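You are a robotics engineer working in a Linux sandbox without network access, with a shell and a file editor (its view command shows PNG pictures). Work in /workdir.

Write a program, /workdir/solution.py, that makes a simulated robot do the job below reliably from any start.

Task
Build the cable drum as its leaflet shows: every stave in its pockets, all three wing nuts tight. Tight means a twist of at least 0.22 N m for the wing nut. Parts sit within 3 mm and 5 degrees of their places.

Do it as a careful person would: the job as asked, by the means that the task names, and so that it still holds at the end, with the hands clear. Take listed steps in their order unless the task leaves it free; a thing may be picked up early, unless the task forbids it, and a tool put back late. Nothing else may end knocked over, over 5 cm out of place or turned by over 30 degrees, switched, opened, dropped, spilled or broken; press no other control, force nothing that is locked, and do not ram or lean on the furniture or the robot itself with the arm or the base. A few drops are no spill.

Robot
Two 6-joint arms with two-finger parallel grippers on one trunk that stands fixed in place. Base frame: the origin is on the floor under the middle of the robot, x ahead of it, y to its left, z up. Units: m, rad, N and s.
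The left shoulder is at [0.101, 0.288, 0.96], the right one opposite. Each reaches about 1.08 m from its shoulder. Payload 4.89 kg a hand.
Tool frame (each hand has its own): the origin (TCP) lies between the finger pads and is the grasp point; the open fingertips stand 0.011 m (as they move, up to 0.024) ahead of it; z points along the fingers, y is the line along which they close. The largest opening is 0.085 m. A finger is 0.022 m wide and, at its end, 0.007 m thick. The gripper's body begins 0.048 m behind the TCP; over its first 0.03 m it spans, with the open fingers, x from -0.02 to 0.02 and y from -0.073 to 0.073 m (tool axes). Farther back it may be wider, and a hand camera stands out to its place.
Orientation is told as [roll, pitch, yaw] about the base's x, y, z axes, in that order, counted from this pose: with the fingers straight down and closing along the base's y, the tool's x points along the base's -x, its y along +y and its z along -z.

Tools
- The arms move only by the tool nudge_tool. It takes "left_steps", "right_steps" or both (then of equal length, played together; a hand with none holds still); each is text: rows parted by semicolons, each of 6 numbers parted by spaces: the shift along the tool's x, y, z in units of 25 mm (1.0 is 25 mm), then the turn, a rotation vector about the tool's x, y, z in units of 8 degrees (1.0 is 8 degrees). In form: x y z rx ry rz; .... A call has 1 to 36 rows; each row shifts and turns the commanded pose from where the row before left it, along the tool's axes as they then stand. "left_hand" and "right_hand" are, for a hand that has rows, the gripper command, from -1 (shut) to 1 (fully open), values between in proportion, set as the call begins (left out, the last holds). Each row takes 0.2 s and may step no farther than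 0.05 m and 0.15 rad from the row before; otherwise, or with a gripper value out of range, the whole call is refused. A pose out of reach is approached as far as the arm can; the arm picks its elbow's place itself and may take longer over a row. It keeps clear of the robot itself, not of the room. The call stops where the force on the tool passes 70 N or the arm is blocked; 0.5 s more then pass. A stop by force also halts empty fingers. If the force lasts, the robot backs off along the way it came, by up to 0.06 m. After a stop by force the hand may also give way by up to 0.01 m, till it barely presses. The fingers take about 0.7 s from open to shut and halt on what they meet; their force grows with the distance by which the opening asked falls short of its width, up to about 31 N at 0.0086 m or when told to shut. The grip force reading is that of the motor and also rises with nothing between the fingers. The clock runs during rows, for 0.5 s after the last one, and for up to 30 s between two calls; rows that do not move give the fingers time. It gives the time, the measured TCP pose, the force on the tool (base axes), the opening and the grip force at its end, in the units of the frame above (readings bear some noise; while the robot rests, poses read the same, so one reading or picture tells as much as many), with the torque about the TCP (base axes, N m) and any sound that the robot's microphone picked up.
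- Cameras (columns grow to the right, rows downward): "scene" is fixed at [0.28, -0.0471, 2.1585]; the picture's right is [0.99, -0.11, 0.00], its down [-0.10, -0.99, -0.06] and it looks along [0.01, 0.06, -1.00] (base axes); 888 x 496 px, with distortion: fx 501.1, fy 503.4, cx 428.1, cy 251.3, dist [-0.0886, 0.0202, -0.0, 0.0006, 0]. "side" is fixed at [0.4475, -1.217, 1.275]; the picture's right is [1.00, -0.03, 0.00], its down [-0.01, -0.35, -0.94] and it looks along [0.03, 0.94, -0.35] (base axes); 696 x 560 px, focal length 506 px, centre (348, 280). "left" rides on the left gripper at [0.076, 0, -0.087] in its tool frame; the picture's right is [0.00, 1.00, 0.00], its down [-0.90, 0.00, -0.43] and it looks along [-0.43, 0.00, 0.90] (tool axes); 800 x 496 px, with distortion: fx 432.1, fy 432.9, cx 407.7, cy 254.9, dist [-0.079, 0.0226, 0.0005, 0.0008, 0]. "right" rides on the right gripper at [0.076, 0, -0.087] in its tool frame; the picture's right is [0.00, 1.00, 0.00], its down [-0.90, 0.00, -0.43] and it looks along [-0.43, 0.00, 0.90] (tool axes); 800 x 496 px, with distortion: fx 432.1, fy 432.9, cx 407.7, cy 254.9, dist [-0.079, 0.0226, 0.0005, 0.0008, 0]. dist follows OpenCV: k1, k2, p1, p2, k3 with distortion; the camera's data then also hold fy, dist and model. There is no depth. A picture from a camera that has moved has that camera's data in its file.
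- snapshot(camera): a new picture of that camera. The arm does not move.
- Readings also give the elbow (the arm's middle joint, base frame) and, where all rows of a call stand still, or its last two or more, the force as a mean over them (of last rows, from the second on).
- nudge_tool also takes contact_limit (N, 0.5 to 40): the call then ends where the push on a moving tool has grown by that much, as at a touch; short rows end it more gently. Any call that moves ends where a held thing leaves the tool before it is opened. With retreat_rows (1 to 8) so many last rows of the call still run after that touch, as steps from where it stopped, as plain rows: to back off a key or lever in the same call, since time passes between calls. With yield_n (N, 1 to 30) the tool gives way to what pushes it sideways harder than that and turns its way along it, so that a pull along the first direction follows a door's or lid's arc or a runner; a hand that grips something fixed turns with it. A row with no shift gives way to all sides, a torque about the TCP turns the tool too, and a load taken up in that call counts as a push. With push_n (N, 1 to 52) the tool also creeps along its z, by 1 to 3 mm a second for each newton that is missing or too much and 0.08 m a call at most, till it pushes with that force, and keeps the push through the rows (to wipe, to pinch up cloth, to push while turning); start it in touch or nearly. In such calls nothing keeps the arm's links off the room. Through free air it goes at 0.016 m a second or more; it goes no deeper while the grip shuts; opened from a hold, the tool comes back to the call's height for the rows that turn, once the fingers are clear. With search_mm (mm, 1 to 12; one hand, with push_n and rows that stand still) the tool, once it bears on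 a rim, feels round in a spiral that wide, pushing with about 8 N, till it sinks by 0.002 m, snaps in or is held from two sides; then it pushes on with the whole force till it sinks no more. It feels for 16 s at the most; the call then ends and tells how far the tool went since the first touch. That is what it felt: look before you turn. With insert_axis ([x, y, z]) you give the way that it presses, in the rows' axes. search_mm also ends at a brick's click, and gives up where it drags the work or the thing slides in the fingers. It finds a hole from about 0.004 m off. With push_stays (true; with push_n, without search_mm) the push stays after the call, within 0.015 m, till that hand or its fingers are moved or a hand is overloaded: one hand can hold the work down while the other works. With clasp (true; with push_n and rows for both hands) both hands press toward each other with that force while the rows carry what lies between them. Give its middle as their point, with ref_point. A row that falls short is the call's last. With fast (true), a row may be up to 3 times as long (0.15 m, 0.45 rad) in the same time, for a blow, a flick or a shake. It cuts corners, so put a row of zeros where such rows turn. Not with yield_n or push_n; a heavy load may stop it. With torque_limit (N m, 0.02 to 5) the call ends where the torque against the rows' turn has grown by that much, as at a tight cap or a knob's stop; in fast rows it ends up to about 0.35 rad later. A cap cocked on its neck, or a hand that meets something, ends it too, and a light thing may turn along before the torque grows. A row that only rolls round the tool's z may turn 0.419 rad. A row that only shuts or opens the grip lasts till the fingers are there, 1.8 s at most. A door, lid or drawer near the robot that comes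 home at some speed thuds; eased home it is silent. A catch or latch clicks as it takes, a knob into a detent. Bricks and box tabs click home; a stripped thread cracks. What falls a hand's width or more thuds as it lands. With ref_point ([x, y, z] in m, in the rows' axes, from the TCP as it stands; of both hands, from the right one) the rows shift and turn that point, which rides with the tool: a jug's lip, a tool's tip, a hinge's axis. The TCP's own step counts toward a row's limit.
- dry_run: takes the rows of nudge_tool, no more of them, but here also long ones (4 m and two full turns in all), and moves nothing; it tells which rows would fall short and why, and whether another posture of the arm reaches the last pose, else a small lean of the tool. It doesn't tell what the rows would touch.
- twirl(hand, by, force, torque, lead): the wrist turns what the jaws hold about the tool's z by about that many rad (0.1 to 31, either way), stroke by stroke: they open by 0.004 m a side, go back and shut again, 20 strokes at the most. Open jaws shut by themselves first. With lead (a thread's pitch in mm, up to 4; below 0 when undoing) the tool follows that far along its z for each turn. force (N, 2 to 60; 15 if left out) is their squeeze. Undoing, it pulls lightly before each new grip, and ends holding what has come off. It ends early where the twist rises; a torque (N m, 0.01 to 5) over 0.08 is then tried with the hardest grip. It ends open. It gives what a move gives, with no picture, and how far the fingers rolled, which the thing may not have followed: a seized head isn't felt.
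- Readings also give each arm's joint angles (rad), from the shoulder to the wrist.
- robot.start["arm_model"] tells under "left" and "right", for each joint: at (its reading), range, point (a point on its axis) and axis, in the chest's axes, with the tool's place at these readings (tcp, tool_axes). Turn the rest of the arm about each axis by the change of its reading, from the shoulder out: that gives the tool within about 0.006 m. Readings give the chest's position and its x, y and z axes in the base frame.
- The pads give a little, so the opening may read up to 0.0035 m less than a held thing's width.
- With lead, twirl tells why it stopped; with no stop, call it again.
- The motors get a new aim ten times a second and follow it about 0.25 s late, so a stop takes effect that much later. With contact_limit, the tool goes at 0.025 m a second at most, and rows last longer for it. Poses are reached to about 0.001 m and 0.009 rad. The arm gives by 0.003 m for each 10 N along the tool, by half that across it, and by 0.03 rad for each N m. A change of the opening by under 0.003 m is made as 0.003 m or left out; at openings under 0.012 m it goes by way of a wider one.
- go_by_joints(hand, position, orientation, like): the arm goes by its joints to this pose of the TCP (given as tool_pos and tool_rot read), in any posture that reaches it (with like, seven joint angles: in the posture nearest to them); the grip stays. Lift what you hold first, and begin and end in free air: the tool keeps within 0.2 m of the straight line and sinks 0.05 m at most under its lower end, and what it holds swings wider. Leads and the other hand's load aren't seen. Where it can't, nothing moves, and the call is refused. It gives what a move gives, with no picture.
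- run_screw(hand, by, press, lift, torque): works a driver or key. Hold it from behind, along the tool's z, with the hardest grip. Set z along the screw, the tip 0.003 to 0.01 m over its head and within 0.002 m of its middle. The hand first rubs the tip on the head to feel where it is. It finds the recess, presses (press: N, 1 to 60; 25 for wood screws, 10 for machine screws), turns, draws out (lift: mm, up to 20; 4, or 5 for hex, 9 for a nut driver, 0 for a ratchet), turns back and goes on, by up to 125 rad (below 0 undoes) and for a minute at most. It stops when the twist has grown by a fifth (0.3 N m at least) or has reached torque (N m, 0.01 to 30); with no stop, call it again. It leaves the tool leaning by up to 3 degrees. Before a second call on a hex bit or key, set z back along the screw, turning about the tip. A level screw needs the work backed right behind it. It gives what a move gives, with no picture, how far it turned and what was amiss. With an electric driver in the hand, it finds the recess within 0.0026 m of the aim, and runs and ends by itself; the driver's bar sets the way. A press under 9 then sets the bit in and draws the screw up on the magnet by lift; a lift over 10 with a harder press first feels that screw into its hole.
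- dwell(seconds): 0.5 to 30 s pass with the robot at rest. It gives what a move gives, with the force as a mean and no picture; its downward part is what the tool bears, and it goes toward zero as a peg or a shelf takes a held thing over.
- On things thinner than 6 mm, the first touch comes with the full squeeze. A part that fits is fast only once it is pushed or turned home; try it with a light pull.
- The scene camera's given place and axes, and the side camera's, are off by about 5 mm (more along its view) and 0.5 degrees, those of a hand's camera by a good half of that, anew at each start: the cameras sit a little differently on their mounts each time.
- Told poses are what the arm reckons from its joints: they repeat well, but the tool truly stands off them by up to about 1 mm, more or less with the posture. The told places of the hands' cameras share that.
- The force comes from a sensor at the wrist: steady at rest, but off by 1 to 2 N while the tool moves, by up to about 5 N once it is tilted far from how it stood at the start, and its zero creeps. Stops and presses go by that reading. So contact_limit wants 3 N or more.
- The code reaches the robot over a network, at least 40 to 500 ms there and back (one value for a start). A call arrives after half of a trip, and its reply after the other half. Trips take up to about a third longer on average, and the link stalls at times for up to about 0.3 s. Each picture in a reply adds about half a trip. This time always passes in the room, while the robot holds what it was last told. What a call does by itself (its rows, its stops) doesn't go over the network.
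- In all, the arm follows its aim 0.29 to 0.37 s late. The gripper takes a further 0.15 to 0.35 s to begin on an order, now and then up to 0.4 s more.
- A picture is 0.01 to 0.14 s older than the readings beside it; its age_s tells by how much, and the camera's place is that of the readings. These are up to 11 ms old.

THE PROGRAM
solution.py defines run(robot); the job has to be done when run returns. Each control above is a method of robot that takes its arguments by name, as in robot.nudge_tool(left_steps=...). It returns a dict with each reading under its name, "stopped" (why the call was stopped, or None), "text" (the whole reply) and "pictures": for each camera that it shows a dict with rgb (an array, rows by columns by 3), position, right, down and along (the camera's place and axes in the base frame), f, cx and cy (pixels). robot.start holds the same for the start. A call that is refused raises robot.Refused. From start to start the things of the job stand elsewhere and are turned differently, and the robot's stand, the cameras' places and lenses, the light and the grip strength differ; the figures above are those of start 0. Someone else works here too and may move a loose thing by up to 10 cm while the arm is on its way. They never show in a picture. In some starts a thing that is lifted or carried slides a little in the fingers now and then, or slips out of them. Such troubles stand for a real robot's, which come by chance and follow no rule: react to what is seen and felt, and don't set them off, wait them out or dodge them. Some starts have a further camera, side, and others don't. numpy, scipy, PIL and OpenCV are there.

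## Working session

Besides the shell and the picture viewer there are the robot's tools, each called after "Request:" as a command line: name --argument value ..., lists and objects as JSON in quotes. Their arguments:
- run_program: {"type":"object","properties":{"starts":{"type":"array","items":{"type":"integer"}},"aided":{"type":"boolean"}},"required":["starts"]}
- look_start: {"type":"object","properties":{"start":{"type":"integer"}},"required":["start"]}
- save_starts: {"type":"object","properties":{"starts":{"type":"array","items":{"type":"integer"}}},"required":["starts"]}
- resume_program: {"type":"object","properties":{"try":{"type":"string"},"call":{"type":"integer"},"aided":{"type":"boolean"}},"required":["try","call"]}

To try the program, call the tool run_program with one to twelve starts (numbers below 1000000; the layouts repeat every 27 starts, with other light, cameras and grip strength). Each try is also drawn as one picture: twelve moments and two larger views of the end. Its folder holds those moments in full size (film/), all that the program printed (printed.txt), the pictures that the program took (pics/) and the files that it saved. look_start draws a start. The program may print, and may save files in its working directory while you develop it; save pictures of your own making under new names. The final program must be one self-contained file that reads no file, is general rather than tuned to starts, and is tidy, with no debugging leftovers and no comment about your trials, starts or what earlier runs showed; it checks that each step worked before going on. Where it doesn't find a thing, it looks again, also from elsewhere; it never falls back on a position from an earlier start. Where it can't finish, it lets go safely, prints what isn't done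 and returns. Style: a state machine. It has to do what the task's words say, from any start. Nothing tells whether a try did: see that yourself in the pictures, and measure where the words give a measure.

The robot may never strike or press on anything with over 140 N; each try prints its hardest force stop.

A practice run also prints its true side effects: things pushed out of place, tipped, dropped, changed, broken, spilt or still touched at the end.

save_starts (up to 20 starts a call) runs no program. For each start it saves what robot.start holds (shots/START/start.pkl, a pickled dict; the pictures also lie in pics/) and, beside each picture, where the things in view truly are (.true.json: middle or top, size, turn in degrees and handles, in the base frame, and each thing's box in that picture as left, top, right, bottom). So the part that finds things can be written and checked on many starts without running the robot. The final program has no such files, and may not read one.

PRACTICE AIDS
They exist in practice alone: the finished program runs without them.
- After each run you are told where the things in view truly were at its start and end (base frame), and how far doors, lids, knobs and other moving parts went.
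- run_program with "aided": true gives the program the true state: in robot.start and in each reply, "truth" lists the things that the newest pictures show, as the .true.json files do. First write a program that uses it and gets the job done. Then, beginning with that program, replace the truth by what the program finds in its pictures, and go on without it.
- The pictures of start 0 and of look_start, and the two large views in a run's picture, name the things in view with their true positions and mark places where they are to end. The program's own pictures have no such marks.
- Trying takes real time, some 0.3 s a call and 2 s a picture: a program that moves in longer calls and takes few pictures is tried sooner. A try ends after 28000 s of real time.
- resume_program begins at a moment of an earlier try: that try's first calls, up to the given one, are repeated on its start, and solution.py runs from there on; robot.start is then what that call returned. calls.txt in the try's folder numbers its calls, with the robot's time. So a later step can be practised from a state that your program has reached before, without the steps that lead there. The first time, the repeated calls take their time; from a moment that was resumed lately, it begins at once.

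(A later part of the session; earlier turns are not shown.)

```bash
cd /workdir && cat src/e_plan.py src/f_arm.py
```

```text
# ---------------------------------------------------------------- planning grasps and places
def skin(solids, spacing):
    """Points all over the faces of convex solids."""
    points = []
    for corners in solids:
        for a, b, c in corners[ConvexHull(corners).simplices]:
            n = int(max(np.linalg.norm(b - a), np.linalg.norm(c - a)) / spacing) + 1
            points += [a + (b - a) * i / n + (c - a) * j / n for i in range(n + 1) for j in range(n + 1 - i)]
    points = np.array(points)
    return points[np.unique(np.round(points / spacing * 1.5), axis=0, return_index=True)[1]]


BODY_SKIN = skin(BODY, 0.01)
WRIST_SKIN = 0.065 * np.concatenate([ring(12) * np.cos(a) - EZ * np.sin(a) for a in deg([0, 25, 50, 80])])
MARGINS = (0.008, 0.004, 0.0015)
HOVER = 0.045
Grasp = namedtuple("Grasp", "tool width opening")
Transfer = namedtuple("Transfer", "side part grasp goal")


@functools.lru_cache(maxsize=None)
def finger_skin(opening):
    return skin(finger_solids(opening), 0.004)


def hover(side, pose):
    return drawn_in(side, pose.raised(HOVER))


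class Terrain:
    """The heights that a hand has to stay above."""

    def __init__(self, bench, without=None, reserved=()):
        self.bench = bench
        self.things = np.maximum(bench.clutter, PLAN.heights(solids_of(p for p in bench.parts() if p is not without) + list(reserved)))
        sides = PLAN.xy[bench.table][:, 1]
        beside = (PLAN.xy[..., 1] > sides.max() + 0.13) | (PLAN.xy[..., 1] < sides.min() - 0.13)
        ground = np.where(beside, 2.0, bench.z * PLAN.grown(bench.table.astype(np.uint8), 0.01))
        self.tops = {m: np.maximum(ground, PLAN.grown(self.things, m) + m) for m in MARGINS}

    def clears(self, side, pose, opening, margin):
        wrists = (posture(side, pose).wrists[:, None] + WRIST_SKIN).reshape(-1, 3)
        points = np.r_[pose(finger_skin(round(opening, 3))), pose(BODY_SKIN) - EZ * 0.01, wrists]
        return (points[:, 2] > self.tops[margin][PLAN.index(points)] - 0.0015).all()

    def admits(self, side, pose, opening, margin):
        """Whether the hand can come down to this pose and leave it again."""
        if not reachable(side, pose):
            return False
        low, high = hover(side, pose), drawn_in(side, pose.at_height(max(pose.p[2] + HOVER, self.bench.height_for())))
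        way = [pose, low, high] + [low.moved((end.p - low.p) * t) for end in (pose, high) for t in (0.3, 0.6)]
        if apart(high.p, pose.p) < 1e-6:
            way = way[:1]
        return reachable(side, high) and all(self.clears(side, p, opening, margin) for p in way)

    def spots(self, side, near, radius):
        """Free places on the mat within easy reach, the best first."""
        low = PLAN.room((self.things == 0) & self.bench.table)
        tall = PLAN.room(self.things < self.bench.z + 0.05)
        cost = apart(PLAN.xy, near) - 4 * np.minimum(low, radius + 0.04) - 2 * np.minimum(tall, 0.14)
        suits = (low > radius + 0.014) & (tall > 0.08) & (distance_from(side, PLAN.xy) < 0.82)
        return [np.array([*PLAN.xy[cell], self.bench.z]) for cell in PLAN.peaks(np.where(suits, 2 - cost, 0), 0, 0.04)]


def low_grasp(point, yaw, tilt, width, play=0.012):
    """Take a point between the pads so that their lowest corner is 7 mm under it."""
    inset = np.interp(abs(tilt), deg([0, 30, 45, 60]), [FINGER_HALF, 0.007, 0.00535, 0.00406])
    back = (0.007 - inset * np.sin(abs(tilt))) / np.cos(tilt)
    R = facing(yaw, tilt)
    return Grasp(Pose(point - R @ (np.sign(tilt) * (FINGER_HALF - inset), 0, fingertip(width) - back), R), width, width + play)


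def fitting_grasps(part):
    """Grasps from straight above, in which an upright part can be built in."""
    if not part.upright:
        return []
    if part.kind == "stave":
        return [Grasp(part.pose @ Pose(EZ * STAVE_L / 2, rz(a) @ DOWN), STAVE_T, 0.03) for a in angles(2)]
    if part.kind == "nut":
        return [low_grasp(part.pose.p + EZ * 0.0115, part.pose.yaw + np.pi / 2 + a, 0, NUT_SPAN) for a in angles(2)]
    if part.kind == "cover":
        return [low_grasp(part.pose.p + EZ * 0.0095, a, 0, 2 * BUSH_R, 0.02) for a in deg([0, 30, -30])]
    return [low_grasp(part.pose.p + EZ * WASHER_T, a, 0, 2 * WASHER_R) for a in angles(12)]


def carrying_grasps(part, z):
    """Any grasps of a part on the mat, the safest first."""
    if part.kind == "washer":
        return [low_grasp(part.pose.p + EZ * WASHER_T, a, deg(t), 2 * WASHER_R) for t in (0, -15, -25, -35, -45, 20, -55) for a in angles(18)]
    point, yaw = part.pose(EZ * NUT_WIDEST), part.pose.yaw + np.pi / 2
    if not part.upright:
        point[2] = z + NUT_R
    grasps = [low_grasp(point, yaw + a, deg(t), NUT_SPAN) for t in (0, -50, -60, 30, 40, -15, 15, -30, -40) for a in angles(2)]
    grasps += [g._replace(tool=g.tool @ Pose(EX * shift), opening=NUT_SPAN + 0.007) for g in grasps[:2] for shift in (0, 0.006, -0.006)]
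    if not part.upright:
        point = np.array([*part.middle[:2], z + NUT_R])
        grasps += [low_grasp(point, part.pose.yaw + a, deg(t), NUT_H) for t in (0, -20, 20, -40) for a in angles(2)]
    return grasps


def plan_pick(bench, parts, arms):
    """The best of these parts to build in as it stands, with hand and grasp; None if there is none."""
    for margin in MARGINS[:2]:
        for part in parts:
            terrain = Terrain(bench, part)
            for side in sides_by_distance(part.middle):
                grasps = [g for g in fitting_grasps(part) if terrain.admits(side, g.tool, g.opening, margin)]
                if grasps:
                    roll = posture(side, arms[side].pose).roll
                    return Transfer(side, part, min(grasps, key=lambda g: abs(posture(side, g.tool).roll - roll)), None)
    return None


def plan_staging(bench, part, reserved=()):
    """How to bring a part to a free spot: standing it up if that can be done in one go, else as it lies."""
    terrain, ahead = Terrain(bench, part), Terrain(bench, part, reserved)
    spots = {side: ahead.spots(side, part.middle, 0.02) for side in MIRROR}

    def rights(side, part, grasp, margin):
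        turned = part.pose.inv() @ grasp.tool
        return turned.R[2, 2] < -0.45 and turned.R[2, 0] > -0.7

    def handy(side, part):
        """Whether the next step can be taken with the part in this pose."""
        grasps = fitting_grasps(part) or [g for g in carrying_grasps(part, bench.z) if rights(side, part, g, 0)]
        return any(ahead.admits(side, g.tool, g.opening, MARGINS[0]) for g in grasps)

    for margin, stand_up in ((MARGINS[0], True), (MARGINS[1], True), (MARGINS[0], False), (MARGINS[1], False), (MARGINS[2], False)):
        for side in sides_by_distance(part.middle):
            for grasp in carrying_grasps(part, bench.z):
                if stand_up and not rights(side, part, grasp, margin) or not terrain.admits(side, grasp.tool, grasp.opening, margin):
                    continue
                held = grasp.tool.inv() @ part.pose
                attitude = Pose() if stand_up else part.pose.moved(-part.middle * LEVEL - EZ * bench.z)
                for spot in spots[side]:
                    goals = [Pose(spot, rz(a)) @ attitude for a in angles(16)]
                    for goal in sorted(goals, key=lambda g: awkwardness(side, g @ held.inv(), grasp.tool)):
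                        if terrain.admits(side, goal @ held.inv(), grasp.opening, MARGINS[0]) and handy(side, Part(part.kind, goal)):
                            return Transfer(side, part, grasp, goal)
    return None


def awkwardness(side, pose, before):
    q = posture(side, pose)
    return abs(q.roll - posture(side, before).roll) + 2 * abs(q.bend - np.pi / 2) + 2 * max(q.pitch, 0)


def building_site(bench):
    """Where to drag the base so that the hands reach all round it; None if it stands well."""
    others = np.maximum(bench.clutter, PLAN.heights(solids_of([bench.cover, bench.rack])))
    shortfall = np.max([distance_from(sides_by_distance(bench.rack.middle)[0], PLAN.xy) - 0.8,
                        *(distance_from(side, PLAN.xy) - 0.85 for side in MIRROR),
                        FLANGE_R - 0.006 - PLAN.room(bench.table), FLANGE_R + 0.008 - PLAN.room(others == 0)], axis=0)
    if shortfall[PLAN.index(bench.base.middle)] <= max(0, shortfall.min() + 0.006):
        return None
    cost = np.maximum(shortfall, -0.014) + 0.02 * apart(PLAN.xy, bench.base.middle)
    return np.array([*PLAN.xy[np.unravel_index(cost.argmin(), PLAN.shape)], bench.base.middle[2]])


def drag_path(base, bolt, site):
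    """The base's poses as it is dragged by a bolt: it slides along and turns after the bolt."""
    count = int(np.ceil(apart(base.p, site) / 0.014))
    step, poses = (site - base.p) / count, [base]
    for _ in range(count):
        poses.append(poses[-1].moved(step).spun(np.cross(poses[-1].R @ bolt, step)[2] / 0.088 ** 2))
    return poses


def plan_drag(bench, site):
    """Hand, bolt and grasp with which to drag the base to the site."""
    base, terrain = bench.base.pose, Terrain(bench, bench.base)
    for tilt in deg([0, 15, 30]):
        for bolt in sorted(BOLTS, key=lambda b: apart(base(b), site))[:2]:
            for side in sides_by_distance(base(bolt)):
                yaws = sorted(angles(12), key=lambda a: abs(np.cos(a - heading(site - base.p))) + abs(wrap(a)) / 4)
                for yaw in yaws:
                    tool = Pose(base(bolt + EZ * (BOLT_H - 0.022)), facing(yaw, -tilt))
                    ends = [tool, tool.moved(drag_path(base, bolt, site)[-1](bolt) - base(bolt))]
                    if all(terrain.admits(side, end, 0.03, MARGINS[0]) for end in ends):
                        return side, bolt, tool.R
    raise Trouble("no hand can get at the base flange")


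# ---------------------------------------------------------------- moving an arm
Load = namedtuple("Load", "part held width origin")     # held: the part's pose in the tool frame
IN_HAND = {"stave": (STAVE, (0.0015, 0.0003, 0.001, 0.003, 0.01, 0.005)),
           "cover": (COVER, (0.001, 0.0005, 0.0005, 0.005, 0.01, 0.02)),
           "washer": (WASHER, (0.001, 0.0005, 0.0003, 0.005, 0.02, 0)),
           "nut": (NUT, (0.001, 0.0005, 0.0003, 0.005, 0.02, 0.03))}


class Arm:
    def __init__(self, robot, side, readings):
        self.robot, self.side, self.readings = robot, side, readings
        self.mount = self.balance = self.load = None

    def reading(self, name):
        return self.readings[f"{self.side}_{name}"]

    @property
    def pose(self):
        return Pose(self.reading("tool_pos"), Rotation.from_euler("xyz", self.reading("tool_rot")).as_matrix() @ DOWN)

    @property
    def roll(self):
        return posture(self.side, self.pose).roll

    @property
    def twist(self):
        """Torque against a clockwise roll."""
        return -self.pose.R[:, 2] @ self.reading("wrist_torque")

    @property
    def carried(self):
        return self.pose @ self.load.held

    def holds(self, width):
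        return width - 0.004 < self.reading("width") < width + 0.002

    def aim(self, goal):
        """The tool pose that brings the load to this pose."""
        return goal @ self.load.held.inv()

    def line(self, start, goal, step):
        """Poses along a straight line, with the wrist rolling the way that its range allows."""
        lean = swing(start.R[:, 2], goal.R[:, 2])
        roll = heading(((rot(lean) @ start.R).T @ goal.R)[:, 0])
        by_wrist = posture(self.side, goal).roll - posture(self.side, start).roll
        roll += 2 * np.pi * np.round((by_wrist - roll) / (2 * np.pi))
        count = int(np.ceil(max(1, np.linalg.norm(goal.p - start.p) / step, np.hypot(np.linalg.norm(lean), roll) / 0.14)))
        return [Pose(start.p + (goal.p - start.p) * t, rot(lean * t) @ start.R @ rz(roll * t))
                for t in np.arange(1, count + 1) / count]

    def play(self, poses, opening=None, **limits):
        """Send the poses as rows. True if one of the limits ended the move; any other stop is trouble."""
        hand = {} if opening is None else {self.side + "_hand": float(np.clip(2 * opening / OPEN - 1, -1, 1))}
        for first in range(0, len(poses), 36):
            batch = poses[first:first + 36]
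            steps = [a.inv() @ b for a, b in zip([self.pose] + batch, batch)]
            rows = [np.r_[s.p / 0.025, Rotation.from_matrix(s.R).as_rotvec() / deg(8)] for s in steps]
            text = ";".join(" ".join(f"{v:.5f}" for v in row) for row in rows)
            self.readings.update(self.robot.nudge_tool(**{self.side + "_steps": text}, **hand, **limits))
            if self.load and not self.holds(self.load.width):
                raise Trouble(f"the {self.load.part.kind} has slipped")
            if self.readings["stopped"] and not limits:
                raise Trouble(self.readings["stopped"])
            if self.readings["stopped"]:
                return True
        return False

    def move(self, goal, opening=None, step=0.04):
        self.play(self.line(self.pose, goal, step) + [goal], opening)

    def settle(self, goal, within=0.0004):
        """Go to a pose and correct the landing."""
        for _ in range(3):
            if apart(self.pose.p, goal.p) < within and abs(self.pose.p[2] - goal.p[2]) < 0.001 and self.pose.angle_to(goal) < 0.008:
                break
            self.move(goal)

    def travel(self, goal, height, opening=None):
        """Up to the height, across, and down to the goal."""
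        up, over = (drawn_in(self.side, p.at_height(max(p.p[2], height))) for p in (self.pose, goal))
        way = [self.pose] + [up, up] * int(up.p[2] > self.pose.p[2] + 0.003)
        way += [drawn_in(self.side, p) for p in self.line(up, over, 0.04)]
        way += [over] * int(over.p[2] > goal.p[2] + 0.003) + [goal, goal]
        self.play([p for a, b in zip(way, way[1:]) for p in self.line(a, b, 0.045)], opening)
        if np.linalg.norm(self.pose.p - goal.p) > 0.004 or self.pose.angle_to(goal) > 0.03:
            self.move(goal)
        if np.linalg.norm(self.pose.p - goal.p) > 0.004:
            raise Trouble(f"the {self.side} hand fell short")

    def feel(self, goal, force, step=0.003):
        """Go slowly; True if the tool touched something on the way."""
        return self.play(self.line(self.pose, goal, step) + [goal], contact_limit=force)

    def lower(self, goal):
        """Bring the open fingers down round a part."""
        if self.feel(goal, 6, 0.005):
            if self.pose.p[2] > goal.p[2] + 0.0025:
                raise Trouble("the fingers met something on their way down")
            goal = goal.at_height(self.pose.p[2] + 0.0007)
        self.settle(goal, 0.0007)

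    def grip(self, opening):
        self.play([self.pose], opening)

    def let_go(self, play=0.012):
        self.load = None
        self.grip(self.reading("width") + play)
        self.move(hover(self.side, self.pose))

    def turn(self, angle, opening=None, **limits):
        """Set the fingers, then roll about the tool's axis."""
        count = int(np.ceil(abs(angle) / 0.41))
        return self.play([self.pose.spun(angle * k / count) for k in range(opening is None, count + 1)], opening, **limits)

    def shoot(self):
        return self.robot.snapshot(camera=self.side)["pictures"][self.side], self.pose, self.reading("width")

    def view(self, shot):
        picture, pose, width = shot
        return View(picture, pose, self.mount, width, self.balance)

    def look(self):
        return self.view(self.shoot())

    def calibrate(self, pictures):
        self.mount, self.balance = find_mount(pictures), find_balance(pictures)
        if self.mount is None or self.balance is None:
            self.mount = None
            raise Trouble(f"the {self.side} camera could not be calibrated")

    def check_load(self, view):
        """See how the load sits between the fingers, in case it has slid."""
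        shape, slack = IN_HAND[self.load.part.kind]
        pads = self.pose @ Pose(EZ * 0.015)
        found = track([view], shape, self.carried, slack, pads)
        if found.support < 0.7:
            slides = around(self.carried, (0, 0.006, 0.001), (2, 0.009, 0.0015), (4, deg(16), deg(2)), frame=pads)
            other = track([view], shape, best_guess([view], shape, slides, 0.0008), np.array(slack) * (2, 1, 4, 1, 4, 2), pads)
            found = other if other.support > found.support + 0.15 else found
        if found.support < 0.35:
            raise Trouble(f"the {self.load.part.kind} sits badly in the fingers")
        self.load = self.load._replace(held=self.pose.inv() @ found.pose)
```

```bash
cd /workdir && cat src/g_job.py
```

```text
# ---------------------------------------------------------------- the job
class State(Enum):
    SURVEY = auto()
    CHOOSE = auto()
    STAGE = auto()
    MOVE_BASE = auto()
    SET_STAVE = auto()
    SET_COVER = auto()
    SET_WASHER = auto()
    START_NUT = auto()
    TIGHTEN_NUT = auto()
    INSPECT = auto()
    RECOVER = auto()
    FINISH = auto()
    END = auto()


PARK = {side: Pose(flip @ (0.48, -0.42, 1.06), DOWN) for side, flip in MIRROR.items()}
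# Where the hands look from: x, y, z, then heading and tilt in degrees. The rounds take turns.
ROUNDS = [{"right": [(0.68, -0.14, 1.08, 0, 0), (0.8, -0.2, 1.08, 0, 8), (0.68, -0.4, 1.08, 0, 0)],
           "left": [(0.68, 0.4, 1.08, 0, 0), (0.86, 0.36, 1.08, 0, 8), (0.82, 0.12, 1.08, 0, 15), (0.68, 0.12, 1.08, 0, 0)]},
          {"right": [(0.74, -0.46, 1.06, 20, 5), (0.86, -0.3, 1.06, 20, 15), (0.8, -0.06, 1.06, 10, 18), (0.64, -0.24, 1.06, 0, 0)],
           "left": [(0.74, 0.46, 1.06, -20, 5), (0.92, 0.3, 1.06, 0, 22), (0.76, 0.02, 1.06, -10, 10), (0.62, 0.24, 1.06, 0, 0)]}]
TIGHT = 0.3                     # N m; the task asks for 0.22
MOST_TROUBLES, MOST_STEPS = 14, 220


def probes(*radii):
    """Shifts for feeling out a hole: none, then rings of growing size."""
    return [ORIGIN] + [e * r for r in radii for e in ring(round(6 * r / radii[0]))]


class Job:
    def __init__(self, robot):
        readings = dict(robot.start)
        self.robot = robot
        self.arms = {side: Arm(robot, side, readings) for side in MIRROR}
        self.bench = Bench()
        self.transfer = None
        self.surveys = self.troubles = self.steps = 0
        self.done = False

    def step(self, state):
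        self.steps += 1
        try:
            return getattr(self, state.name.lower())()
        except (Trouble, self.robot.Refused) as trouble:
            print(f"{state.name}: {trouble}")
            self.troubles += 1
            if state is State.FINISH:
                return State.END
            return State.RECOVER if self.troubles <= MOST_TROUBLES else State.FINISH

    # ------------------------------------------------------------ shared actions
    def travel(self, arm, goal, opening=None):
        hang = arm.pose.p[2] - Part(arm.load.part.kind, arm.carried).corners[:, 2].min() if arm.load else 0
        arm.travel(goal, PARK[arm.side].p[2] if self.bench.z is None else self.bench.height_for(hang), opening)

    def park(self, arm):
        if apart(arm.pose.p, PARK[arm.side].p) > 0.02:
            self.travel(arm, PARK[arm.side])

    def use(self, side):
        """This arm, with the other one out of its way."""
        for arm in self.arms.values():
            if arm.side != side and distance_from(side, arm.pose.p) < 0.9 or arm.side != side and arm.pose.p[0] > 0.56:
                self.park(arm)
        return self.arms[side]

    def take(self, transfer):
        """Look at the part from just above, close on it and lift it clear."""
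        side, part, grasp, _ = transfer
        arm = self.use(side)
        self.travel(arm, hover(side, grasp.tool), grasp.opening)
        before, part.pose = Part(part.kind, part.pose), self.bench.refit(part, arm.look())
        turn = Rotation.from_matrix(part.pose.R @ before.pose.R.T).as_rotvec()[2]
        tool = Pose(part.middle, rz(turn)) @ grasp.tool.moved(-before.middle)
        arm.lower(tool)
        arm.grip(0)
        if not arm.holds(grasp.width):
            raise Trouble(f"the fingers missed the {part.kind}")
        held = tool.inv() @ part.pose
        held.p[::2] = (arm.pose.inv() @ part.pose).p[::2]
        arm.load = Load(part, held, grasp.width, part.pose)
        if part in self.bench.loose:
            self.bench.loose.remove(part)
        arm.move(hover(side, arm.pose), step=0.02)
        return arm

    def seat(self, arm, goal, entry, force, shifts):
        """Lower the load into its place; where it catches on the way in, try again a little to the side."""
        for shift in shifts:
            aim = arm.aim(goal.moved(shift))
            arm.settle(aim.raised(entry), 0.0006)
            touched = arm.feel(aim.raised(-0.004), force)
            if touched and arm.carried.p[2] < goal.p[2] + 0.0035:
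                return
            arm.move(arm.pose.at_height(aim.p[2] + entry), step=0.01)
        raise Trouble(f"the {arm.load.part.kind} does not go into its place")

    def set_down(self, arm, goal):
        """Put the load on the bench or into the rack."""
        part = arm.load.part
        self.travel(arm, hover(arm.side, arm.aim(goal)))
        arm.move(drawn_in(arm.side, arm.aim(goal).raised(0.012)), step=0.015)
        arm.feel(arm.aim(goal).raised(-0.003), 5)
        if arm.carried.p[2] > goal.p[2] + 0.005:
            raise Trouble(f"something is in the way of the {part.kind}")
        part.pose = Pose([*arm.carried.p[:2], goal.p[2]], goal.R)
        if part is not self.bench.cover:
            self.bench.loose.append(part)
        arm.move(arm.pose.raised(0.0005))
        arm.let_go()

    def feel_bench(self):
        """Touch the mat with the fingertips to learn its height."""
        side = sides_by_distance(self.bench.rack.middle)[0]
        terrain = Terrain(self.bench)
        for spot in terrain.spots(side, self.bench.base.middle, 0.01):
            tool = Pose(spot + EZ * fingertip(0.02), DOWN)
            if terrain.admits(side, tool, 0.02, MARGINS[0]):
                arm = self.use(side)
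                self.travel(arm, tool.raised(0.02), 0.02)
                touched = arm.feel(tool.raised(-0.01), 4, 0.002)
                z = arm.pose.p[2] - fingertip(arm.reading("width"))
                arm.move(hover(side, arm.pose))
                if touched and abs(z - spot[2]) < 0.006:
                    self.bench.z, self.bench.z_felt = z, True
                    return
        raise Trouble("the bench top could not be felt")

    # ------------------------------------------------------------ states
    def survey(self):
        vantages, views = ROUNDS[self.surveys % len(ROUNDS)], []
        self.surveys += 1
        for side in vantages:
            arm, shots = self.use(side), []
            for x, y, z, yaw, tilt in vantages[side]:
                self.travel(arm, drawn_in(side, Pose((x, y, z), facing(deg(yaw), deg(tilt)))), OPEN)
                shots.append(arm.shoot())
            if arm.mount is None:
                arm.calibrate([shot[0] for shot in shots])
            views += map(arm.view, shots)
        self.bench.update(views)
        if not self.bench.z_felt:
            self.feel_bench()
            self.bench.update(views)
        return State.CHOOSE

    def choose(self):
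        """The next step in the leaflet's order."""
        bench = self.bench
        if self.steps > MOST_STEPS:
            return State.FINISH
        if not bench.filled:
            site = building_site(bench)
            if self.plan_clearing(bench.base.middle if site is None else site):
                return State.STAGE
            if site is not None:
                return State.MOVE_BASE
        if len(bench.filled) < len(POCKETS):
            return self.fetch("stave", State.SET_STAVE)
        if not bench.covered:
            self.transfer = plan_pick(bench, [bench.cover], self.arms)
            if self.transfer is None:
                raise Trouble("no hand can get at the top flange")
            return State.SET_COVER
        if len(bench.washered) < len(BOLTS):
            return self.fetch("washer", State.SET_WASHER)
        if bench.nutted - bench.tight:
            return State.TIGHTEN_NUT
        if len(bench.nutted) < len(BOLTS):
            return self.fetch("nut", State.START_NUT)
        return State.INSPECT

    def plan_clearing(self, site):
        """Plan to move a small part out of the base's way, or from where the drum would shut it in."""
        track_of_base = np.linspace(self.bench.base.middle, site, 12)
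        reserved = [cylinder(FLANGE_R, 0, COVER_H, site)] + [cylinder(FLANGE_R + 0.01, -FLANGE_T, 0, p) for p in track_of_base]
        for part in sorted(self.bench.spare("washer", "nut"), key=lambda p: apart(p.middle, site)):
            near = apart(part.middle, site) < FLANGE_R + (0.05 if part.kind == "washer" else 0.075)
            if near or apart(track_of_base, part.middle).min() < FLANGE_R + 0.032 < apart(self.bench.base.middle, part.middle) + 0.002:
                self.transfer = plan_staging(self.bench, part, reserved)
                if self.transfer:
                    return True
        return False

    def fetch(self, kind, then):
        """Plan to pick a part of this kind, or first to bring one to where it can be picked."""
        parts = sorted(self.bench.spare(kind), key=lambda p: distance_from(sides_by_distance(p.middle)[0], p.middle))
        self.transfer = plan_pick(self.bench, parts, self.arms)
        if self.transfer:
            return then
        for part in parts:
            self.transfer = plan_staging(self.bench, part)
            if self.transfer:
                return State.STAGE
        raise Trouble(f"no {kind} is in sight and in reach")

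    def stage(self):
        self.set_down(self.take(self.transfer), self.transfer.goal)
        return State.CHOOSE

    def move_base(self):
        """Drag the base by one of its bolts."""
        bench = self.bench
        site = building_site(bench)
        side, bolt, R = plan_drag(bench, site)
        arm = self.use(side)

        def tool_at(base):
            return Pose(base(bolt + EZ * (BOLT_H - 0.022)) - R[:, 2] * 0.002, R)

        self.travel(arm, drawn_in(side, tool_at(bench.base.pose).raised(0.07)), 0.034)
        bench.refit_base([arm.look()])
        arm.lower(tool_at(bench.base.pose))
        arm.grip(0)
        if not arm.holds(2 * BOLT_R):
            raise Trouble("the fingers missed the bolt")
        path = drag_path(bench.base.pose, bolt, site)
        if arm.play([tool_at(pose).at_height(arm.pose.p[2]) for pose in path[1:] + path[-1:]]) or not arm.holds(2 * BOLT_R):
            raise Trouble("the base flange did not follow")
        arm.grip(0.034)
        arm.move(arm.pose.raised(0.09))
        views = [arm.look()]
        guesses = around(path[-1], (0, 0.021, 0.003), (1, 0.021, 0.003), (5, deg(16), deg(2)))
        bench.base.pose = best_guess(views, BASE, guesses, 0.003, 60)
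        bench.refit_base(views)
        return State.CHOOSE

    def set_stave(self):
        """Staves go in side by side round the ring, with the camera on the side that is still open."""
        bench = self.bench
        side = self.transfer.side
        first = min(range(9), key=lambda i: abs(wrap(heading(bench.pocket(i).p - bench.base.middle) + np.pi / 2)))
        index = next((i for i in range(9) if i not in bench.filled and (i - 1) % 9 in bench.filled), first)
        arm = self.take(self.transfer)

        def goal():
            return bench.pocket(index).spun(flip)

        def cost(turn):
            tool = arm.aim(bench.pocket(index).spun(turn))
            ahead = tool.R[:, 0] @ bench.pocket(index).R[:, 0] > 0
            return (abs(posture(side, tool).roll) > ROLL_LIMIT - 0.1, not ahead)

        flip = min(angles(2), key=cost)
        self.travel(arm, drawn_in(side, arm.aim(goal().at_height(bench.height_for(STAVE_L) - STAVE_L / 2))))
        for _ in range(2):
            view = arm.look()
            in_front = [p for p in bench.seated() if p.middle[2] > arm.carried.p[2] - 0.08 and arm.pose.inv()(p.middle)[0] > 0]
            if not in_front:
                arm.check_load(view)
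            bench.refit_base([view], [Part("stave", arm.carried)])
            arm.move(arm.aim(goal()).at_height(arm.pose.p[2])) if False else None
            arm.move(arm.aim(goal().raised(0.02)), step=0.03)
        self.seat(arm, goal(), 0.013, 8, probes(0.002))
        bench.filled.add(index)
        arm.let_go(0.01)
        return State.CHOOSE

    def set_cover(self):
        bench = self.bench
        arm = self.use(self.transfer.side)
        self.travel(arm, Pose(bench.base.middle + EX * 0.045, DOWN).at_height(bench.height_for()), OPEN)
        bench.refit_base([arm.look()])
        self.take(self.transfer)
        goal = min((bench.base.pose.spun(a).raised(COVER_H) for a in angles(3)), key=arm.carried.angle_to)
        entry = BOLT_H - COVER_H + FLANGE_T + 0.004
        self.travel(arm, arm.aim(goal.raised(entry + 0.012)))
        arm.check_load(arm.look())
        self.seat(arm, goal, entry, 10, probes(0.0017, 0.0034))
        arm.let_go(0.016)
        bench.covered = True
        bench.move_drum(bench.base.pose)
        self.travel(arm, Pose(bench.base.middle + EX * 0.02, DOWN).at_height(bench.height_for()), OPEN)
        bench.refit_drum(arm.look())
        return State.CHOOSE

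    def over_bolt(self, arm, index, spins):
        """Hold the load over a bolt in the first of these turns that the wrist allows; gives the load's pose on the top flange."""
        bench = self.bench
        over = BOLT_H - COVER_H + 0.03
        spin = next(a for a in spins if reachable(arm.side, arm.aim(bench.on_bolt(index, over).spun(a))))
        self.travel(arm, arm.aim(bench.on_bolt(index, over).spun(spin)))
        view = arm.look()
        arm.check_load(view)
        view = view.behind(solids_of([Part(arm.load.part.kind, arm.carried)]), 1)
        return bench.find_tip(index, view).spun(spin)

    def set_washer(self):
        """The fingers close along the rim, clear of the bush."""
        bench = self.bench
        index = min(set(range(3)) - bench.washered)
        arm = self.take(self.transfer)
        camera = (arm.load.held.inv().R)[:, 0]
        inward = heading(-BOLTS[index]) - heading(camera)
        goal = self.over_bolt(arm, index, inward + deg([0, 25, -25, 50, -50]))
        self.seat(arm, goal, BOLT_H - COVER_H + 0.003, 5, probes(0.0015, 0.003))
        bench.washered.add(index)
        arm.let_go(0.01)
        return State.CHOOSE

    def start_nut(self):
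        """Feel for where the nut sinks onto the bolt's tip, and give it its first turn."""
        bench = self.bench
        index = min(set(range(3)) - bench.nutted)
        arm = self.take(self.transfer)
        spins = sorted(angles(48), key=lambda a: abs(posture(arm.side, arm.aim(bench.on_bolt(index).spun(a))).roll + ROLL_LIMIT - 0.2))
        on_tip = self.over_bolt(arm, index, spins).raised(BOLT_H - COVER_H)
        top = -np.inf
        for shift in [on_tip.R[:, 0] * 0.003] + probes(0.0011, 0.0022):
            aim = arm.aim(on_tip.moved(shift))
            arm.settle(aim.raised(0.003))
            if not arm.feel(aim.raised(-0.007), 4, 0.002):
                raise Trouble("the nut met no bolt")
            if arm.pose.p[2] < top - 0.0016:
                break
            top = max(top, arm.pose.p[2])
            arm.move(arm.pose.at_height(aim.p[2] + 0.003))
        else:
            raise Trouble("the nut does not sink onto the bolt")
        nut = Pose(arm.carried.p, on_tip.R).raised(-0.0006)
        turns = np.arange(0, ROLL_LIMIT - 0.15 - arm.roll, 0.135)
        if arm.play([arm.aim(nut.spun(-a).raised(-a * PITCH / (2 * np.pi))) for a in turns], torque_limit=0.15):
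            raise Trouble("the nut jams on the bolt")
        bench.nutted.add(index)
        arm.let_go(0.01)
        return State.CHOOSE

    def tighten_nut(self):
        """Half turns by the wing tips, with the fingertips just over the bush, until the twist is reached."""
        bench = self.bench
        index = min(bench.nutted - bench.tight)
        place = bench.on_bolt(index, BUSH_H + 0.0035 + fingertip(NUT_SPAN))
        arm = self.use(min(MIRROR, key=lambda side: apart(self.arms[side].pose.p, place.p)))
        opening = NUT_SPAN + 0.01
        if apart(arm.pose.p, place.p) > 0.01:
            self.travel(arm, Pose(place.p, DOWN).raised(HOVER), opening)
        nut = bench.find_nut(index, arm.look())
        tools = [Pose([*nut.p[:2], place.p[2]], facing(nut.yaw + np.pi / 2 + a)) for a in angles(2)]
        tool = min(tools, key=lambda t: abs(posture(arm.side, t).roll - (ROLL_LIMIT - 0.15 - 1.5 * np.pi)))
        arm.move(tool.at_height(arm.pose.p[2]))
        arm.lower(tool)
        stroke = ROLL_LIMIT - 0.15 - arm.roll
        for _ in range(18):
            idle = arm.twist
            resisted = arm.turn(stroke, 0, torque_limit=TIGHT - 0.05)
            if not arm.holds(NUT_SPAN):
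                raise Trouble("the fingers slipped off the wings")
            while resisted and arm.twist - idle < TIGHT and arm.roll < ROLL_LIMIT - 0.15 and arm.holds(NUT_SPAN):
                arm.turn(0.15)
            if arm.twist - idle >= TIGHT:
                break
            stroke = ROLL_LIMIT - 0.15 - arm.roll + np.pi
            arm.turn(-np.pi, opening)
            arm.settle(Pose(tool.p, facing(arm.pose.yaw + np.pi)), 0.0006)
        else:
            raise Trouble("the nut does not get tight")
        arm.let_go(0.01)
        if bench.find_nut(index, arm.look()).p[2] > bench.on_bolt(index, WASHER_T).p[2] + 0.003:
            raise Trouble("the nut is tight before it is down")
        bench.tight.add(index)
        return State.CHOOSE

    def inspect(self):
        self.done = True
        return State.FINISH

    def recover(self):
        """Put back what a hand still holds, get clear and look at everything anew."""
        for arm in self.arms.values():
            if arm.load and arm.holds(arm.load.width):
                arm.move(hover(arm.side, arm.pose), step=0.02)
                self.set_down(arm, arm.load.origin)
            elif self.bench.z and arm.pose.p[2] < self.bench.height_for() - 0.01:
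                arm.let_go()
            arm.load = None
        return State.SURVEY

    def finish(self):
        for arm in self.arms.values():
            self.park(arm)
        bench = self.bench
        print("The drum is built." if self.done else
              f"Not done: {9 - len(bench.filled)} staves, {1 - bench.covered} top flange, {3 - len(bench.washered)} washers "
              f"and {3 - len(bench.nutted)} nuts are not in place; {3 - len(bench.tight)} nuts are not tight.")
        return State.END


def run(robot):
    job, state = Job(robot), State.SURVEY
    while state is not State.END:
        state = job.step(state)
```

```bash
cd /workdir && cat dev/harness.py dev/fake.py dev/off.py dev/build.py dev/cfg.py; cat /tmp/t9.py; ls runs
```

```text
# ======== development harness
import pickle as _pk, os as _os, time as _time, json as _json, sys as _sys, traceback as _tb
np.set_printoptions(precision=4, suppress=True, linewidth=200)
def show(p): return (p.p*1000).round(1),np.degrees(Rotation.from_matrix(p.R).as_euler('xyz')).round(1)
class Logged:
    def __init__(s, robot):
        s._r=robot; s.start=robot.start; s.n=0; s.last=robot.start; s.Refused=robot.Refused; s.pics=0
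        s.f=open('log.pkl','wb'); _pk.dump(('start',{},{k:v for k,v in robot.start.items() if k!='pictures'}),s.f); s.f.flush()
    def __getattr__(s, name):
        def f(**k):
            r=getattr(s._r,name)(**k); s.n+=1
            q=dict(r); q['pictures']={c:{a:b for a,b in p.items() if a!='rgb'} for c,p in (r.get('pictures') or {}).items()}
            _pk.dump((name,k,q),s.f); s.f.flush(); s.last=r
            return r
        return f
def tell(a,tag=''):
    r=a.readings;h=a.side
    print(tag,(a.pose.p*1000).round(1),r[h+'_tool_rot'],'F',r[h+'_contact_force'],'T',r[h+'_wrist_torque'],'w',r[h+'_width'],r[h+'_finger_force'],'t',r['clock'],str(r['stopped'])[:60])
_DBG=None
def dbg(*a): print(*a,file=_DBG or _sys.stdout,flush=True)
def _plain(x):
    if isinstance(x,Pose): return ('#pose',x.p,x.R)
    if isinstance(x,Part): return ('#part',x.kind,_plain(x.pose))
    if isinstance(x,list): return [_plain(v) for v in x]
    return x
def _unplain(x):
    if isinstance(x,tuple) and x[0]=='#pose': return Pose(x[1],x[2])
    if isinstance(x,tuple) and x[0]=='#part': return Part(x[1],_unplain(x[2]))
    if isinstance(x,list): return [_unplain(v) for v in x]
    return x
def save_job(job,state,name):
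    import gzip
    d=dict(state=state.name,bench={k:_plain(v) for k,v in job.bench.__dict__.items()},arms={h:(_plain(a.mount),a.balance) for h,a in job.arms.items()},
           readings={k:v for k,v in job.arms['left'].readings.items() if k!='pictures'},job={k:v for k,v in job.__dict__.items() if isinstance(v,(int,bool))})
    _pk.dump(d,gzip.open(name,'wb',1))
def load_job(job,name):
    import gzip
    d=_pk.load(gzip.open(name,'rb'))
    job.bench.__dict__.update({k:_unplain(v) for k,v in d['bench'].items()});job.__dict__.update(d['job'])
    for h,(m,b) in d['arms'].items(): job.arms[h].mount,job.arms[h].balance=_unplain(m),b
    job.arms['left'].readings.update(d['readings'])
    return State[d['state']]
def _wrap(owner,name,after):
    f=getattr(owner,name) if owner else globals()[name]
    def g(*a,**k):
        r=f(*a,**k);after(r,*a,**k);return r
    if owner: setattr(owner,name,g)
    else: globals()[name]=g
def instrument(robot):
    n=lambda:f'[{robot.n}]'
    _wrap(None,'track',lambda r,views,shape,pose,*a,**k:dbg('    ',n(),'track',_sys._getframe(2).f_code.co_name,'d',((r.pose.p-pose.p)*1000).round(1),'ang %.1f'%np.degrees(r.pose.angle_to(pose)),'sup %.2f'%r.support,r.count))
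    _wrap(Arm,'check_load',lambda r,a,v:dbg('    ',n(),'held',*show(a.load.held)))
    _wrap(Arm,'feel',lambda r,a,g,*x:dbg('    ',n(),'feel',r,'off',((a.pose.p-g.p)*1000).round(1),'F',a.reading('contact_force'),'w',a.reading('width'),'load',(a.carried.p*1000).round(1) if a.load else ''))
    _wrap(Arm,'turn',lambda r,a,ang,op=None,**k:dbg('    ',n(),'turn %.2f'%ang,r,'roll %.2f twist %.2f'%(a.roll,a.twist),'F',a.reading('contact_force'),'w',a.reading('width'),(a.pose.p*1000).round(1)) if ang>0 else None)
    _wrap(Bench,'move_drum',lambda r,b,p:dbg('    ',n(),'drum',*show(b.base.pose)))
    _wrap(Bench,'refit',lambda r,b,p,v:dbg('    ',n(),'refit',p.kind,'moved',((r.p-p.pose.p)*1000).round(1),'to',*show(r)))
    _wrap(Bench,'find_nut',lambda r,b,i,v:dbg('    ',n(),'nut on bolt',((r.p-b.on_bolt(i,WASHER_T).p)*1000).round(1),show(r)[1]))
    _wrap(Bench,'find_tip',lambda r,b,i,v:dbg('    ',n(),'tip',((r.p-b.on_bolt(i).p)*1000).round(1)))
    _wrap(Bench,'update',lambda r,b,v:dbg('    ',n(),'z %.1f'%(b.z*1000),*[f"\n        {p.kind} {show(Pose(p.middle,p.pose.R))}" for p in b.parts() if p.kind!='stave' or not p.upright],'\n        staves',len(b.spare('stave')),b.filled))
def run(robot):
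    global _DBG
    _DBG=open('debug.txt','w')
    robot=Logged(robot);instrument(robot)
    job,state=Job(robot),State.SURVEY
    if robot.start.get('clock',1)>0.5: state=load_job(job,RESUME)
    t0=_time.time()
    while state is not State.END and not STOP(job,state):
        if state in(State.CHOOSE,State.SURVEY): save_job(job,state,f'state_{robot.n}.gz')
        else:
            t=job.transfer
            dbg(f'[{robot.n}]',state.name,'t',job.arms['left'].readings['clock'],'real %d'%(_time.time()-t0),*((t.side,t.part.kind,show(t.part.pose)[0],'grasp',*show(t.grasp.tool),*(('goal',*show(t.goal)) if t.goal else ())) if t and state.name in('STAGE','SET_STAVE','SET_COVER','SET_WASHER','START_NUT') else ()))
        k=job.troubles
        import io,contextlib
        o=io.StringIO()
        try:
            with contextlib.redirect_stdout(o): state=job.step(state)
        except Exception:
            dbg(_tb.format_exc());print(_tb.format_exc()[-900:]);break
        if o.getvalue(): dbg('!!',f'[{robot.n}]',o.getvalue().strip());print(f'[{robot.n}]',o.getvalue().strip()[:200])
    print('t',job.arms['left'].readings['clock'],'real %d'%(_time.time()-t0))
exec(open('/workdir/dev/off.py').read())
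import gzip,traceback
_h=open('/workdir/dev/harness.py').read();exec(_h[_h.index('def _plain'):_h.index('def save_job')])
def surveyed(s,fresh=False):
    f=f'/workdir/runs/009_start{s}/bench.gz';b=Bench()
    if fresh or not os.path.exists(f):
        b.update(views_of(f'009_start{s}'));pickle.dump({k:_plain(v) for k,v in b.__dict__.items()},gzip.open(f,'wb',1))
    b.__dict__.update({k:_unplain(v) for k,v in pickle.load(gzip.open(f,'rb')).items()});b.z_felt=True
    return b
class Fake:
    class Refused(Exception):pass
    def __init__(s):
        s.start={};s.t=0;s.P={};s.job=None;s.warn={};s.state=None
        for h in MIRROR:s.set(h,Pose(MIRROR[h]@(0.53,-0.4,1.05),DOWN));s.start[h+'_width']=OPEN;s.start[h+'_wrist_torque']=np.zeros(3)
    def set(s,h,p):
        s.P[h]=p;s.start[h+'_tool_pos']=p.p;s.start[h+'_tool_rot']=Rotation.from_matrix(p.R@DOWN).as_euler('xyz')
    def nudge_tool(s,**k):
        h='left' if 'left_steps' in k else 'right';p=s.P[h];rows=np.array([[float(x) for x in r.split()] for r in k[h+'_steps'].split(';')])
        if h+'_hand' in k:
            w=(k[h+'_hand']+1)/2*OPEN;s.start[h+'_width']=w if w>0 else (s.job.transfer.grasp.width if s.state.name in('STAGE','SET_STAVE','SET_COVER','SET_WASHER','START_NUT') else 0.038 if s.state.name=='TIGHTEN_NUT' else 0.008);s.t+=0.7
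        T=s.terrain
        for r in rows:
            d,a=r[:3]*0.025,r[3:]*deg(8)
            assert np.linalg.norm(d)<=0.05 and (np.linalg.norm(a)<=0.15 or np.abs(r[:5]).max()<1e-9 and abs(a[2])<0.419),r
            p=p@Pose(d,rot(a));q=posture(h,p)
            if q.stretch>0.814 or abs(q.roll)>3.0 or not 0.4<q.bend<2.75 or not -1.3<q.pitch<1.0: s.warn[s.job.steps,s.state.name,'reach']=np.round(q[:4],3)
            if T and not T.clears(h,p.raised(0.004),s.start[h+'_width'],0.0015): s.warn[s.job.steps,s.state.name,'hit']=p.p.round(3)
        s.t+=0.2*len(rows)+0.8;s.set(h,p);s.start['stopped']=None;s.start['clock']=s.t
        return s.start
Arm.look=lambda a:None
Arm.check_load=lambda a,v:None
def _feel(a,goal,force,step=0.003):
    if step==0.005: a.play(a.line(a.pose,goal,step));return False
    if step==0.002:
        a.n=getattr(a,'n',0)+1;goal=goal.raised(0.007 if a.n%2 else 0.0045)
    else: goal=goal.raised(0.0035)
    a.play(a.line(a.pose,goal,step));return True
Arm.feel=_feel
Bench.refit=lambda b,p,v:p.pose
Bench.refit_base=lambda b,*a:None
Bench.refit_drum=lambda b,*a:None
Bench.find_tip=lambda b,i,v:b.on_bolt(i)
View.behind_=View.behind
class NoView:
    def behind(s,*a):return s
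Arm.look=lambda a:NoView()
def _tn(j): j.bench.tight|=j.bench.nutted;j.robot.t+=80;return State.CHOOSE
Job.tighten_nut=_tn
_bg=best_guess
def best_guess(views,shape,guesses,*a): return guesses[len(guesses)//2] if isinstance(views[0],NoView) else _bg(views,shape,guesses,*a)
def play(b,verbose=True):
    r=Fake();j=Job(r);r.job=j;j.bench=b;state=State.CHOOSE;out=[];t0=time.time()
    while state is not State.END:
        r.state=state;t=j.transfer
        r.terrain=None if state in(State.CHOOSE,) else Terrain(b,b.base if state is State.MOVE_BASE else t.part if t else None)
        if state is State.RECOVER: out.append('FAIL');break
        if state is State.STAGE:
            pl=t.goal@t.part.pose.inv()@t.grasp.tool
            out.append(f"{t.side[0]}:{t.part.kind}({t.part.middle[0]*1000:.0f},{t.part.middle[1]*1000:.0f})t{np.degrees(np.arcsin(-t.grasp.tool.R[2,0])):.0f}>({t.goal.p[0]*1000:.0f},{t.goal.p[1]*1000:.0f})t{np.degrees(np.arcsin(-pl.R[2,0])):.0f}{'U' if t.goal.lean<0.3 else 'L'}")
        elif state is State.MOVE_BASE: out.append('BASE>%s'%(building_site(b)[:2]*1000).round())
        elif state in(State.SET_COVER,State.SET_WASHER,State.START_NUT): out.append(t.side[0]+':'+state.name.split('_')[1])
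        state=j.step(state)
    print(' '.join(out),'t %.0f real %.0f'%(r.t,time.time()-t0),r.warn or '')
if __name__=='__main__':
    for s in map(int,sys.argv[1:]):
        b=surveyed(s);print('== start',s,'z',round(b.z,4),'rack',*show(b.rack.pose),[len(b.spare(k)) for k in('stave','washer','nut')],'table',PLAN.xy[b.table].min(0),PLAN.xy[b.table].max(0))
        try: play(b)
        except Exception: traceback.print_exc()
import pickle,glob,json,time,sys,os
for _f in sorted(glob.glob('/workdir/src/*.py')): exec(compile(open(_f).read(),_f,'exec'))
np.set_printoptions(precision=4,suppress=True,linewidth=200)
def toolpose(l,h): return Pose(l[h+'_tool_pos'],Rotation.from_euler('xyz',l[h+'_tool_rot']).as_matrix()@DOWN)
_M={}
def startinfo(s,h):
    if (s,h) not in _M:
        d=pickle.load(open(f'/workdir/shots/{s}/start.pkl','rb'));_M[s,h]=find_mount([d['pictures'][h]]),find_balance([d['pictures'][h]])
    return _M[s,h]
def old(f,h,s=0):
    d=pickle.load(open('/workdir/runs/'+f+'.pkl','rb'));m,c=startinfo(s,h);v=View(d['pic'],toolpose(d['last'],h),m,d['last'][h+'_width'],c);v.width=d['last'][h+'_width'];return v
def show(p): return (p.p*1000).round(2),np.degrees(Rotation.from_matrix(p.R).as_euler('xyz')).round(2)
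def overlay(v,items,crop=None,sc=2,ch=None,label=None):
    im=np.clip(v.rgb,0,255).astype(np.uint8)[:,:,::-1].copy();im=(255*(im/255.)**0.75).astype(np.uint8)
    if ch: x=v.images[ch];im=np.dstack([np.clip(x*255 if ch.startswith('is_') else x*2.5+100,0,255).astype(np.uint8)]*3)
    im[v.shown==0,2]=np.minimum(im[v.shown==0,2].astype(int)+25,255)
    im=cv2.resize(im,None,fx=sc,fy=sc,interpolation=cv2.INTER_CUBIC if sc>=1 else cv2.INTER_AREA)
    for shape,pose in items:
        e=shape.edges(v,pose)
        if len(e):
          for q in v.project(pose(e[:,0])): cv2.circle(im,tuple(np.round(((q+.5)*sc-.5)*8).astype(int)),8,(255,0,255),-1,shift=3)
    if crop is not None: x0,y0,x1,y1=[max(0,int(c*sc)) for c in crop];im=im[y0:y1,x0:x1].copy()
    if label is not None: cv2.putText(im,str(label),(3,14),0,0.5,(0,255,255),1)
    return im
def grid(ims,cols,name='a'):
    H=max(i.shape[0] for i in ims);W=max(i.shape[1] for i in ims)
    ims=[cv2.copyMakeBorder(i,0,H-i.shape[0],0,W-i.shape[1],0) for i in ims]
    while len(ims)%cols:ims.append(ims[0]*0)
    cv2.imwrite(f'/workdir/v/{name}.png',np.vstack([np.hstack(ims[k:k+cols]) for k in range(0,len(ims),cols)]))
def readlog(run):
    out=[];f=open(f'/workdir/runs/{run}/log.pkl','rb')
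    while True:
        try: out.append(pickle.load(f))
        except Exception: return out
def shots_of(run):
    log=readlog(run);rd=dict(log[0][2]);files=sorted(glob.glob(f'/workdir/runs/{run}/pics/*.png'),key=lambda f:int(os.path.basename(f).split('_')[0]))
    files=[f for f in files if not os.path.basename(f).startswith('000')];out=[]
    for i,(n,a,r) in enumerate(log[1:]):
        if n=='snapshot':
            if len(out)>=len(files):break
            h=a['camera'];out.append(dict(side=h,pic=dict(r['pictures'][h]),file=files[len(out)],tool=toolpose(rd,h),width=rd[h+'_width'],call=i+1,clock=rd['clock'],truth=r.get('truth')))
        elif n!='note': rd.update(r)
    return out
def pic_of(s): s['pic']['rgb']=cv2.imread(s['file'])[:,:,::-1];return s['pic']
def cal_of(run,S):
    f=f'/workdir/runs/{run}/cal.pkl'
    if os.path.exists(f): return {h:(Pose(*m),b) for h,(m,b) in pickle.load(open(f,'rb')).items()}
    c={}
    for h in('left','right'):
        ps=[pic_of(s) for s in [s for s in S if s['side']==h and s['width']>0.084][:3]]
        c[h]=(find_mount(ps),find_balance(ps)) if ps else startinfo(int(run.split('start')[1]),h)
    pickle.dump({h:((m.p,m.R),b) for h,(m,b) in c.items()},open(f,'wb'));return c
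def views_of(run,which=None):
    S=shots_of(run);c=cal_of(run,S);vs=[]
    for k,s in enumerate(S):
        if which is not None and not(which(s) if callable(which) else s['call'] in which):continue
        v=View(pic_of(s),s['tool'],c[s['side']][0],s['width'],c[s['side']][1]);v.__dict__.update({k:s[k] for k in('side','tool','width','call','clock','truth')});vs.append(v)
    return vs
def truth_of(s):
    T={}
    for f in glob.glob(f'/workdir/shots/{s%27}/pics/*.true.json'):
        d=json.load(open(f));d=d if isinstance(d,list) else d.get('things',d)
        for t in d: T[t['name'],tuple(t['centre'])]=t
    return list(T.values())
import sys,glob
s=''.join(open(f).read() for f in sorted(glob.glob('/workdir/src/*.py')))
if len(sys.argv)>1:
    s+=open('/workdir/dev/harness.py').read()
    for f in sys.argv[1:]: s+='\n'+open(f).read()
open('/workdir/solution.py','w').write(s)
compile(s,'solution.py','exec');print(len(s.splitlines()),'lines')
RESUME=None
def STOP(job,state): return job.troubles>3
exec(open('/workdir/dev/fake.py').read().split("if __name__")[0])
ims=[]
for s in map(int,sys.argv[1:]):
    t0=time.time();b=surveyed(s,True);print('== start',s,'z',round(b.z,4),'rack',*show(b.rack.pose),[len(b.spare(k)) for k in('stave','washer','nut')],'table',PLAN.xy[b.table].min(0),PLAN.xy[b.table].max(0),round(time.time()-t0))
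    TT=truth_of(s);o=[]
    for p in b.spare('washer','nut'):
        t=min([t for t in TT if p.kind in t['name']],key=lambda t:apart(t['centre'],p.middle));d=apart(t['centre'],p.middle)
        o.append(f"{p.kind[0]}{'U' if p.kind=='nut' and p.upright else ''} {d*1000:.1f}"+(f" y{np.degrees(wrap(p.pose.yaw-deg(t['yaw']),np.pi)):.0f}" if p.kind=='nut' else '') if d<0.005 else f'{p.kind[0]}{p.middle[:2].round(3)}')
    print('      ',o)
    T=Terrain(b);im=cv2.applyColorMap(np.clip((T.things-0.73)*2000,0,255).astype(np.uint8),cv2.COLORMAP_JET);im[~b.table]=0;ims.append(im[::-1,::-1][:380,80:720])
grid(ims,3)
003_start0
004_start0
005_start0
005_start17
006_start0
007_start0
008_start0
009_start1
009_start10
009_start11
009_start12
009_start2
009_start3
009_start4
009_start5
009_start6
009_start7
009_start8
009_start9
```

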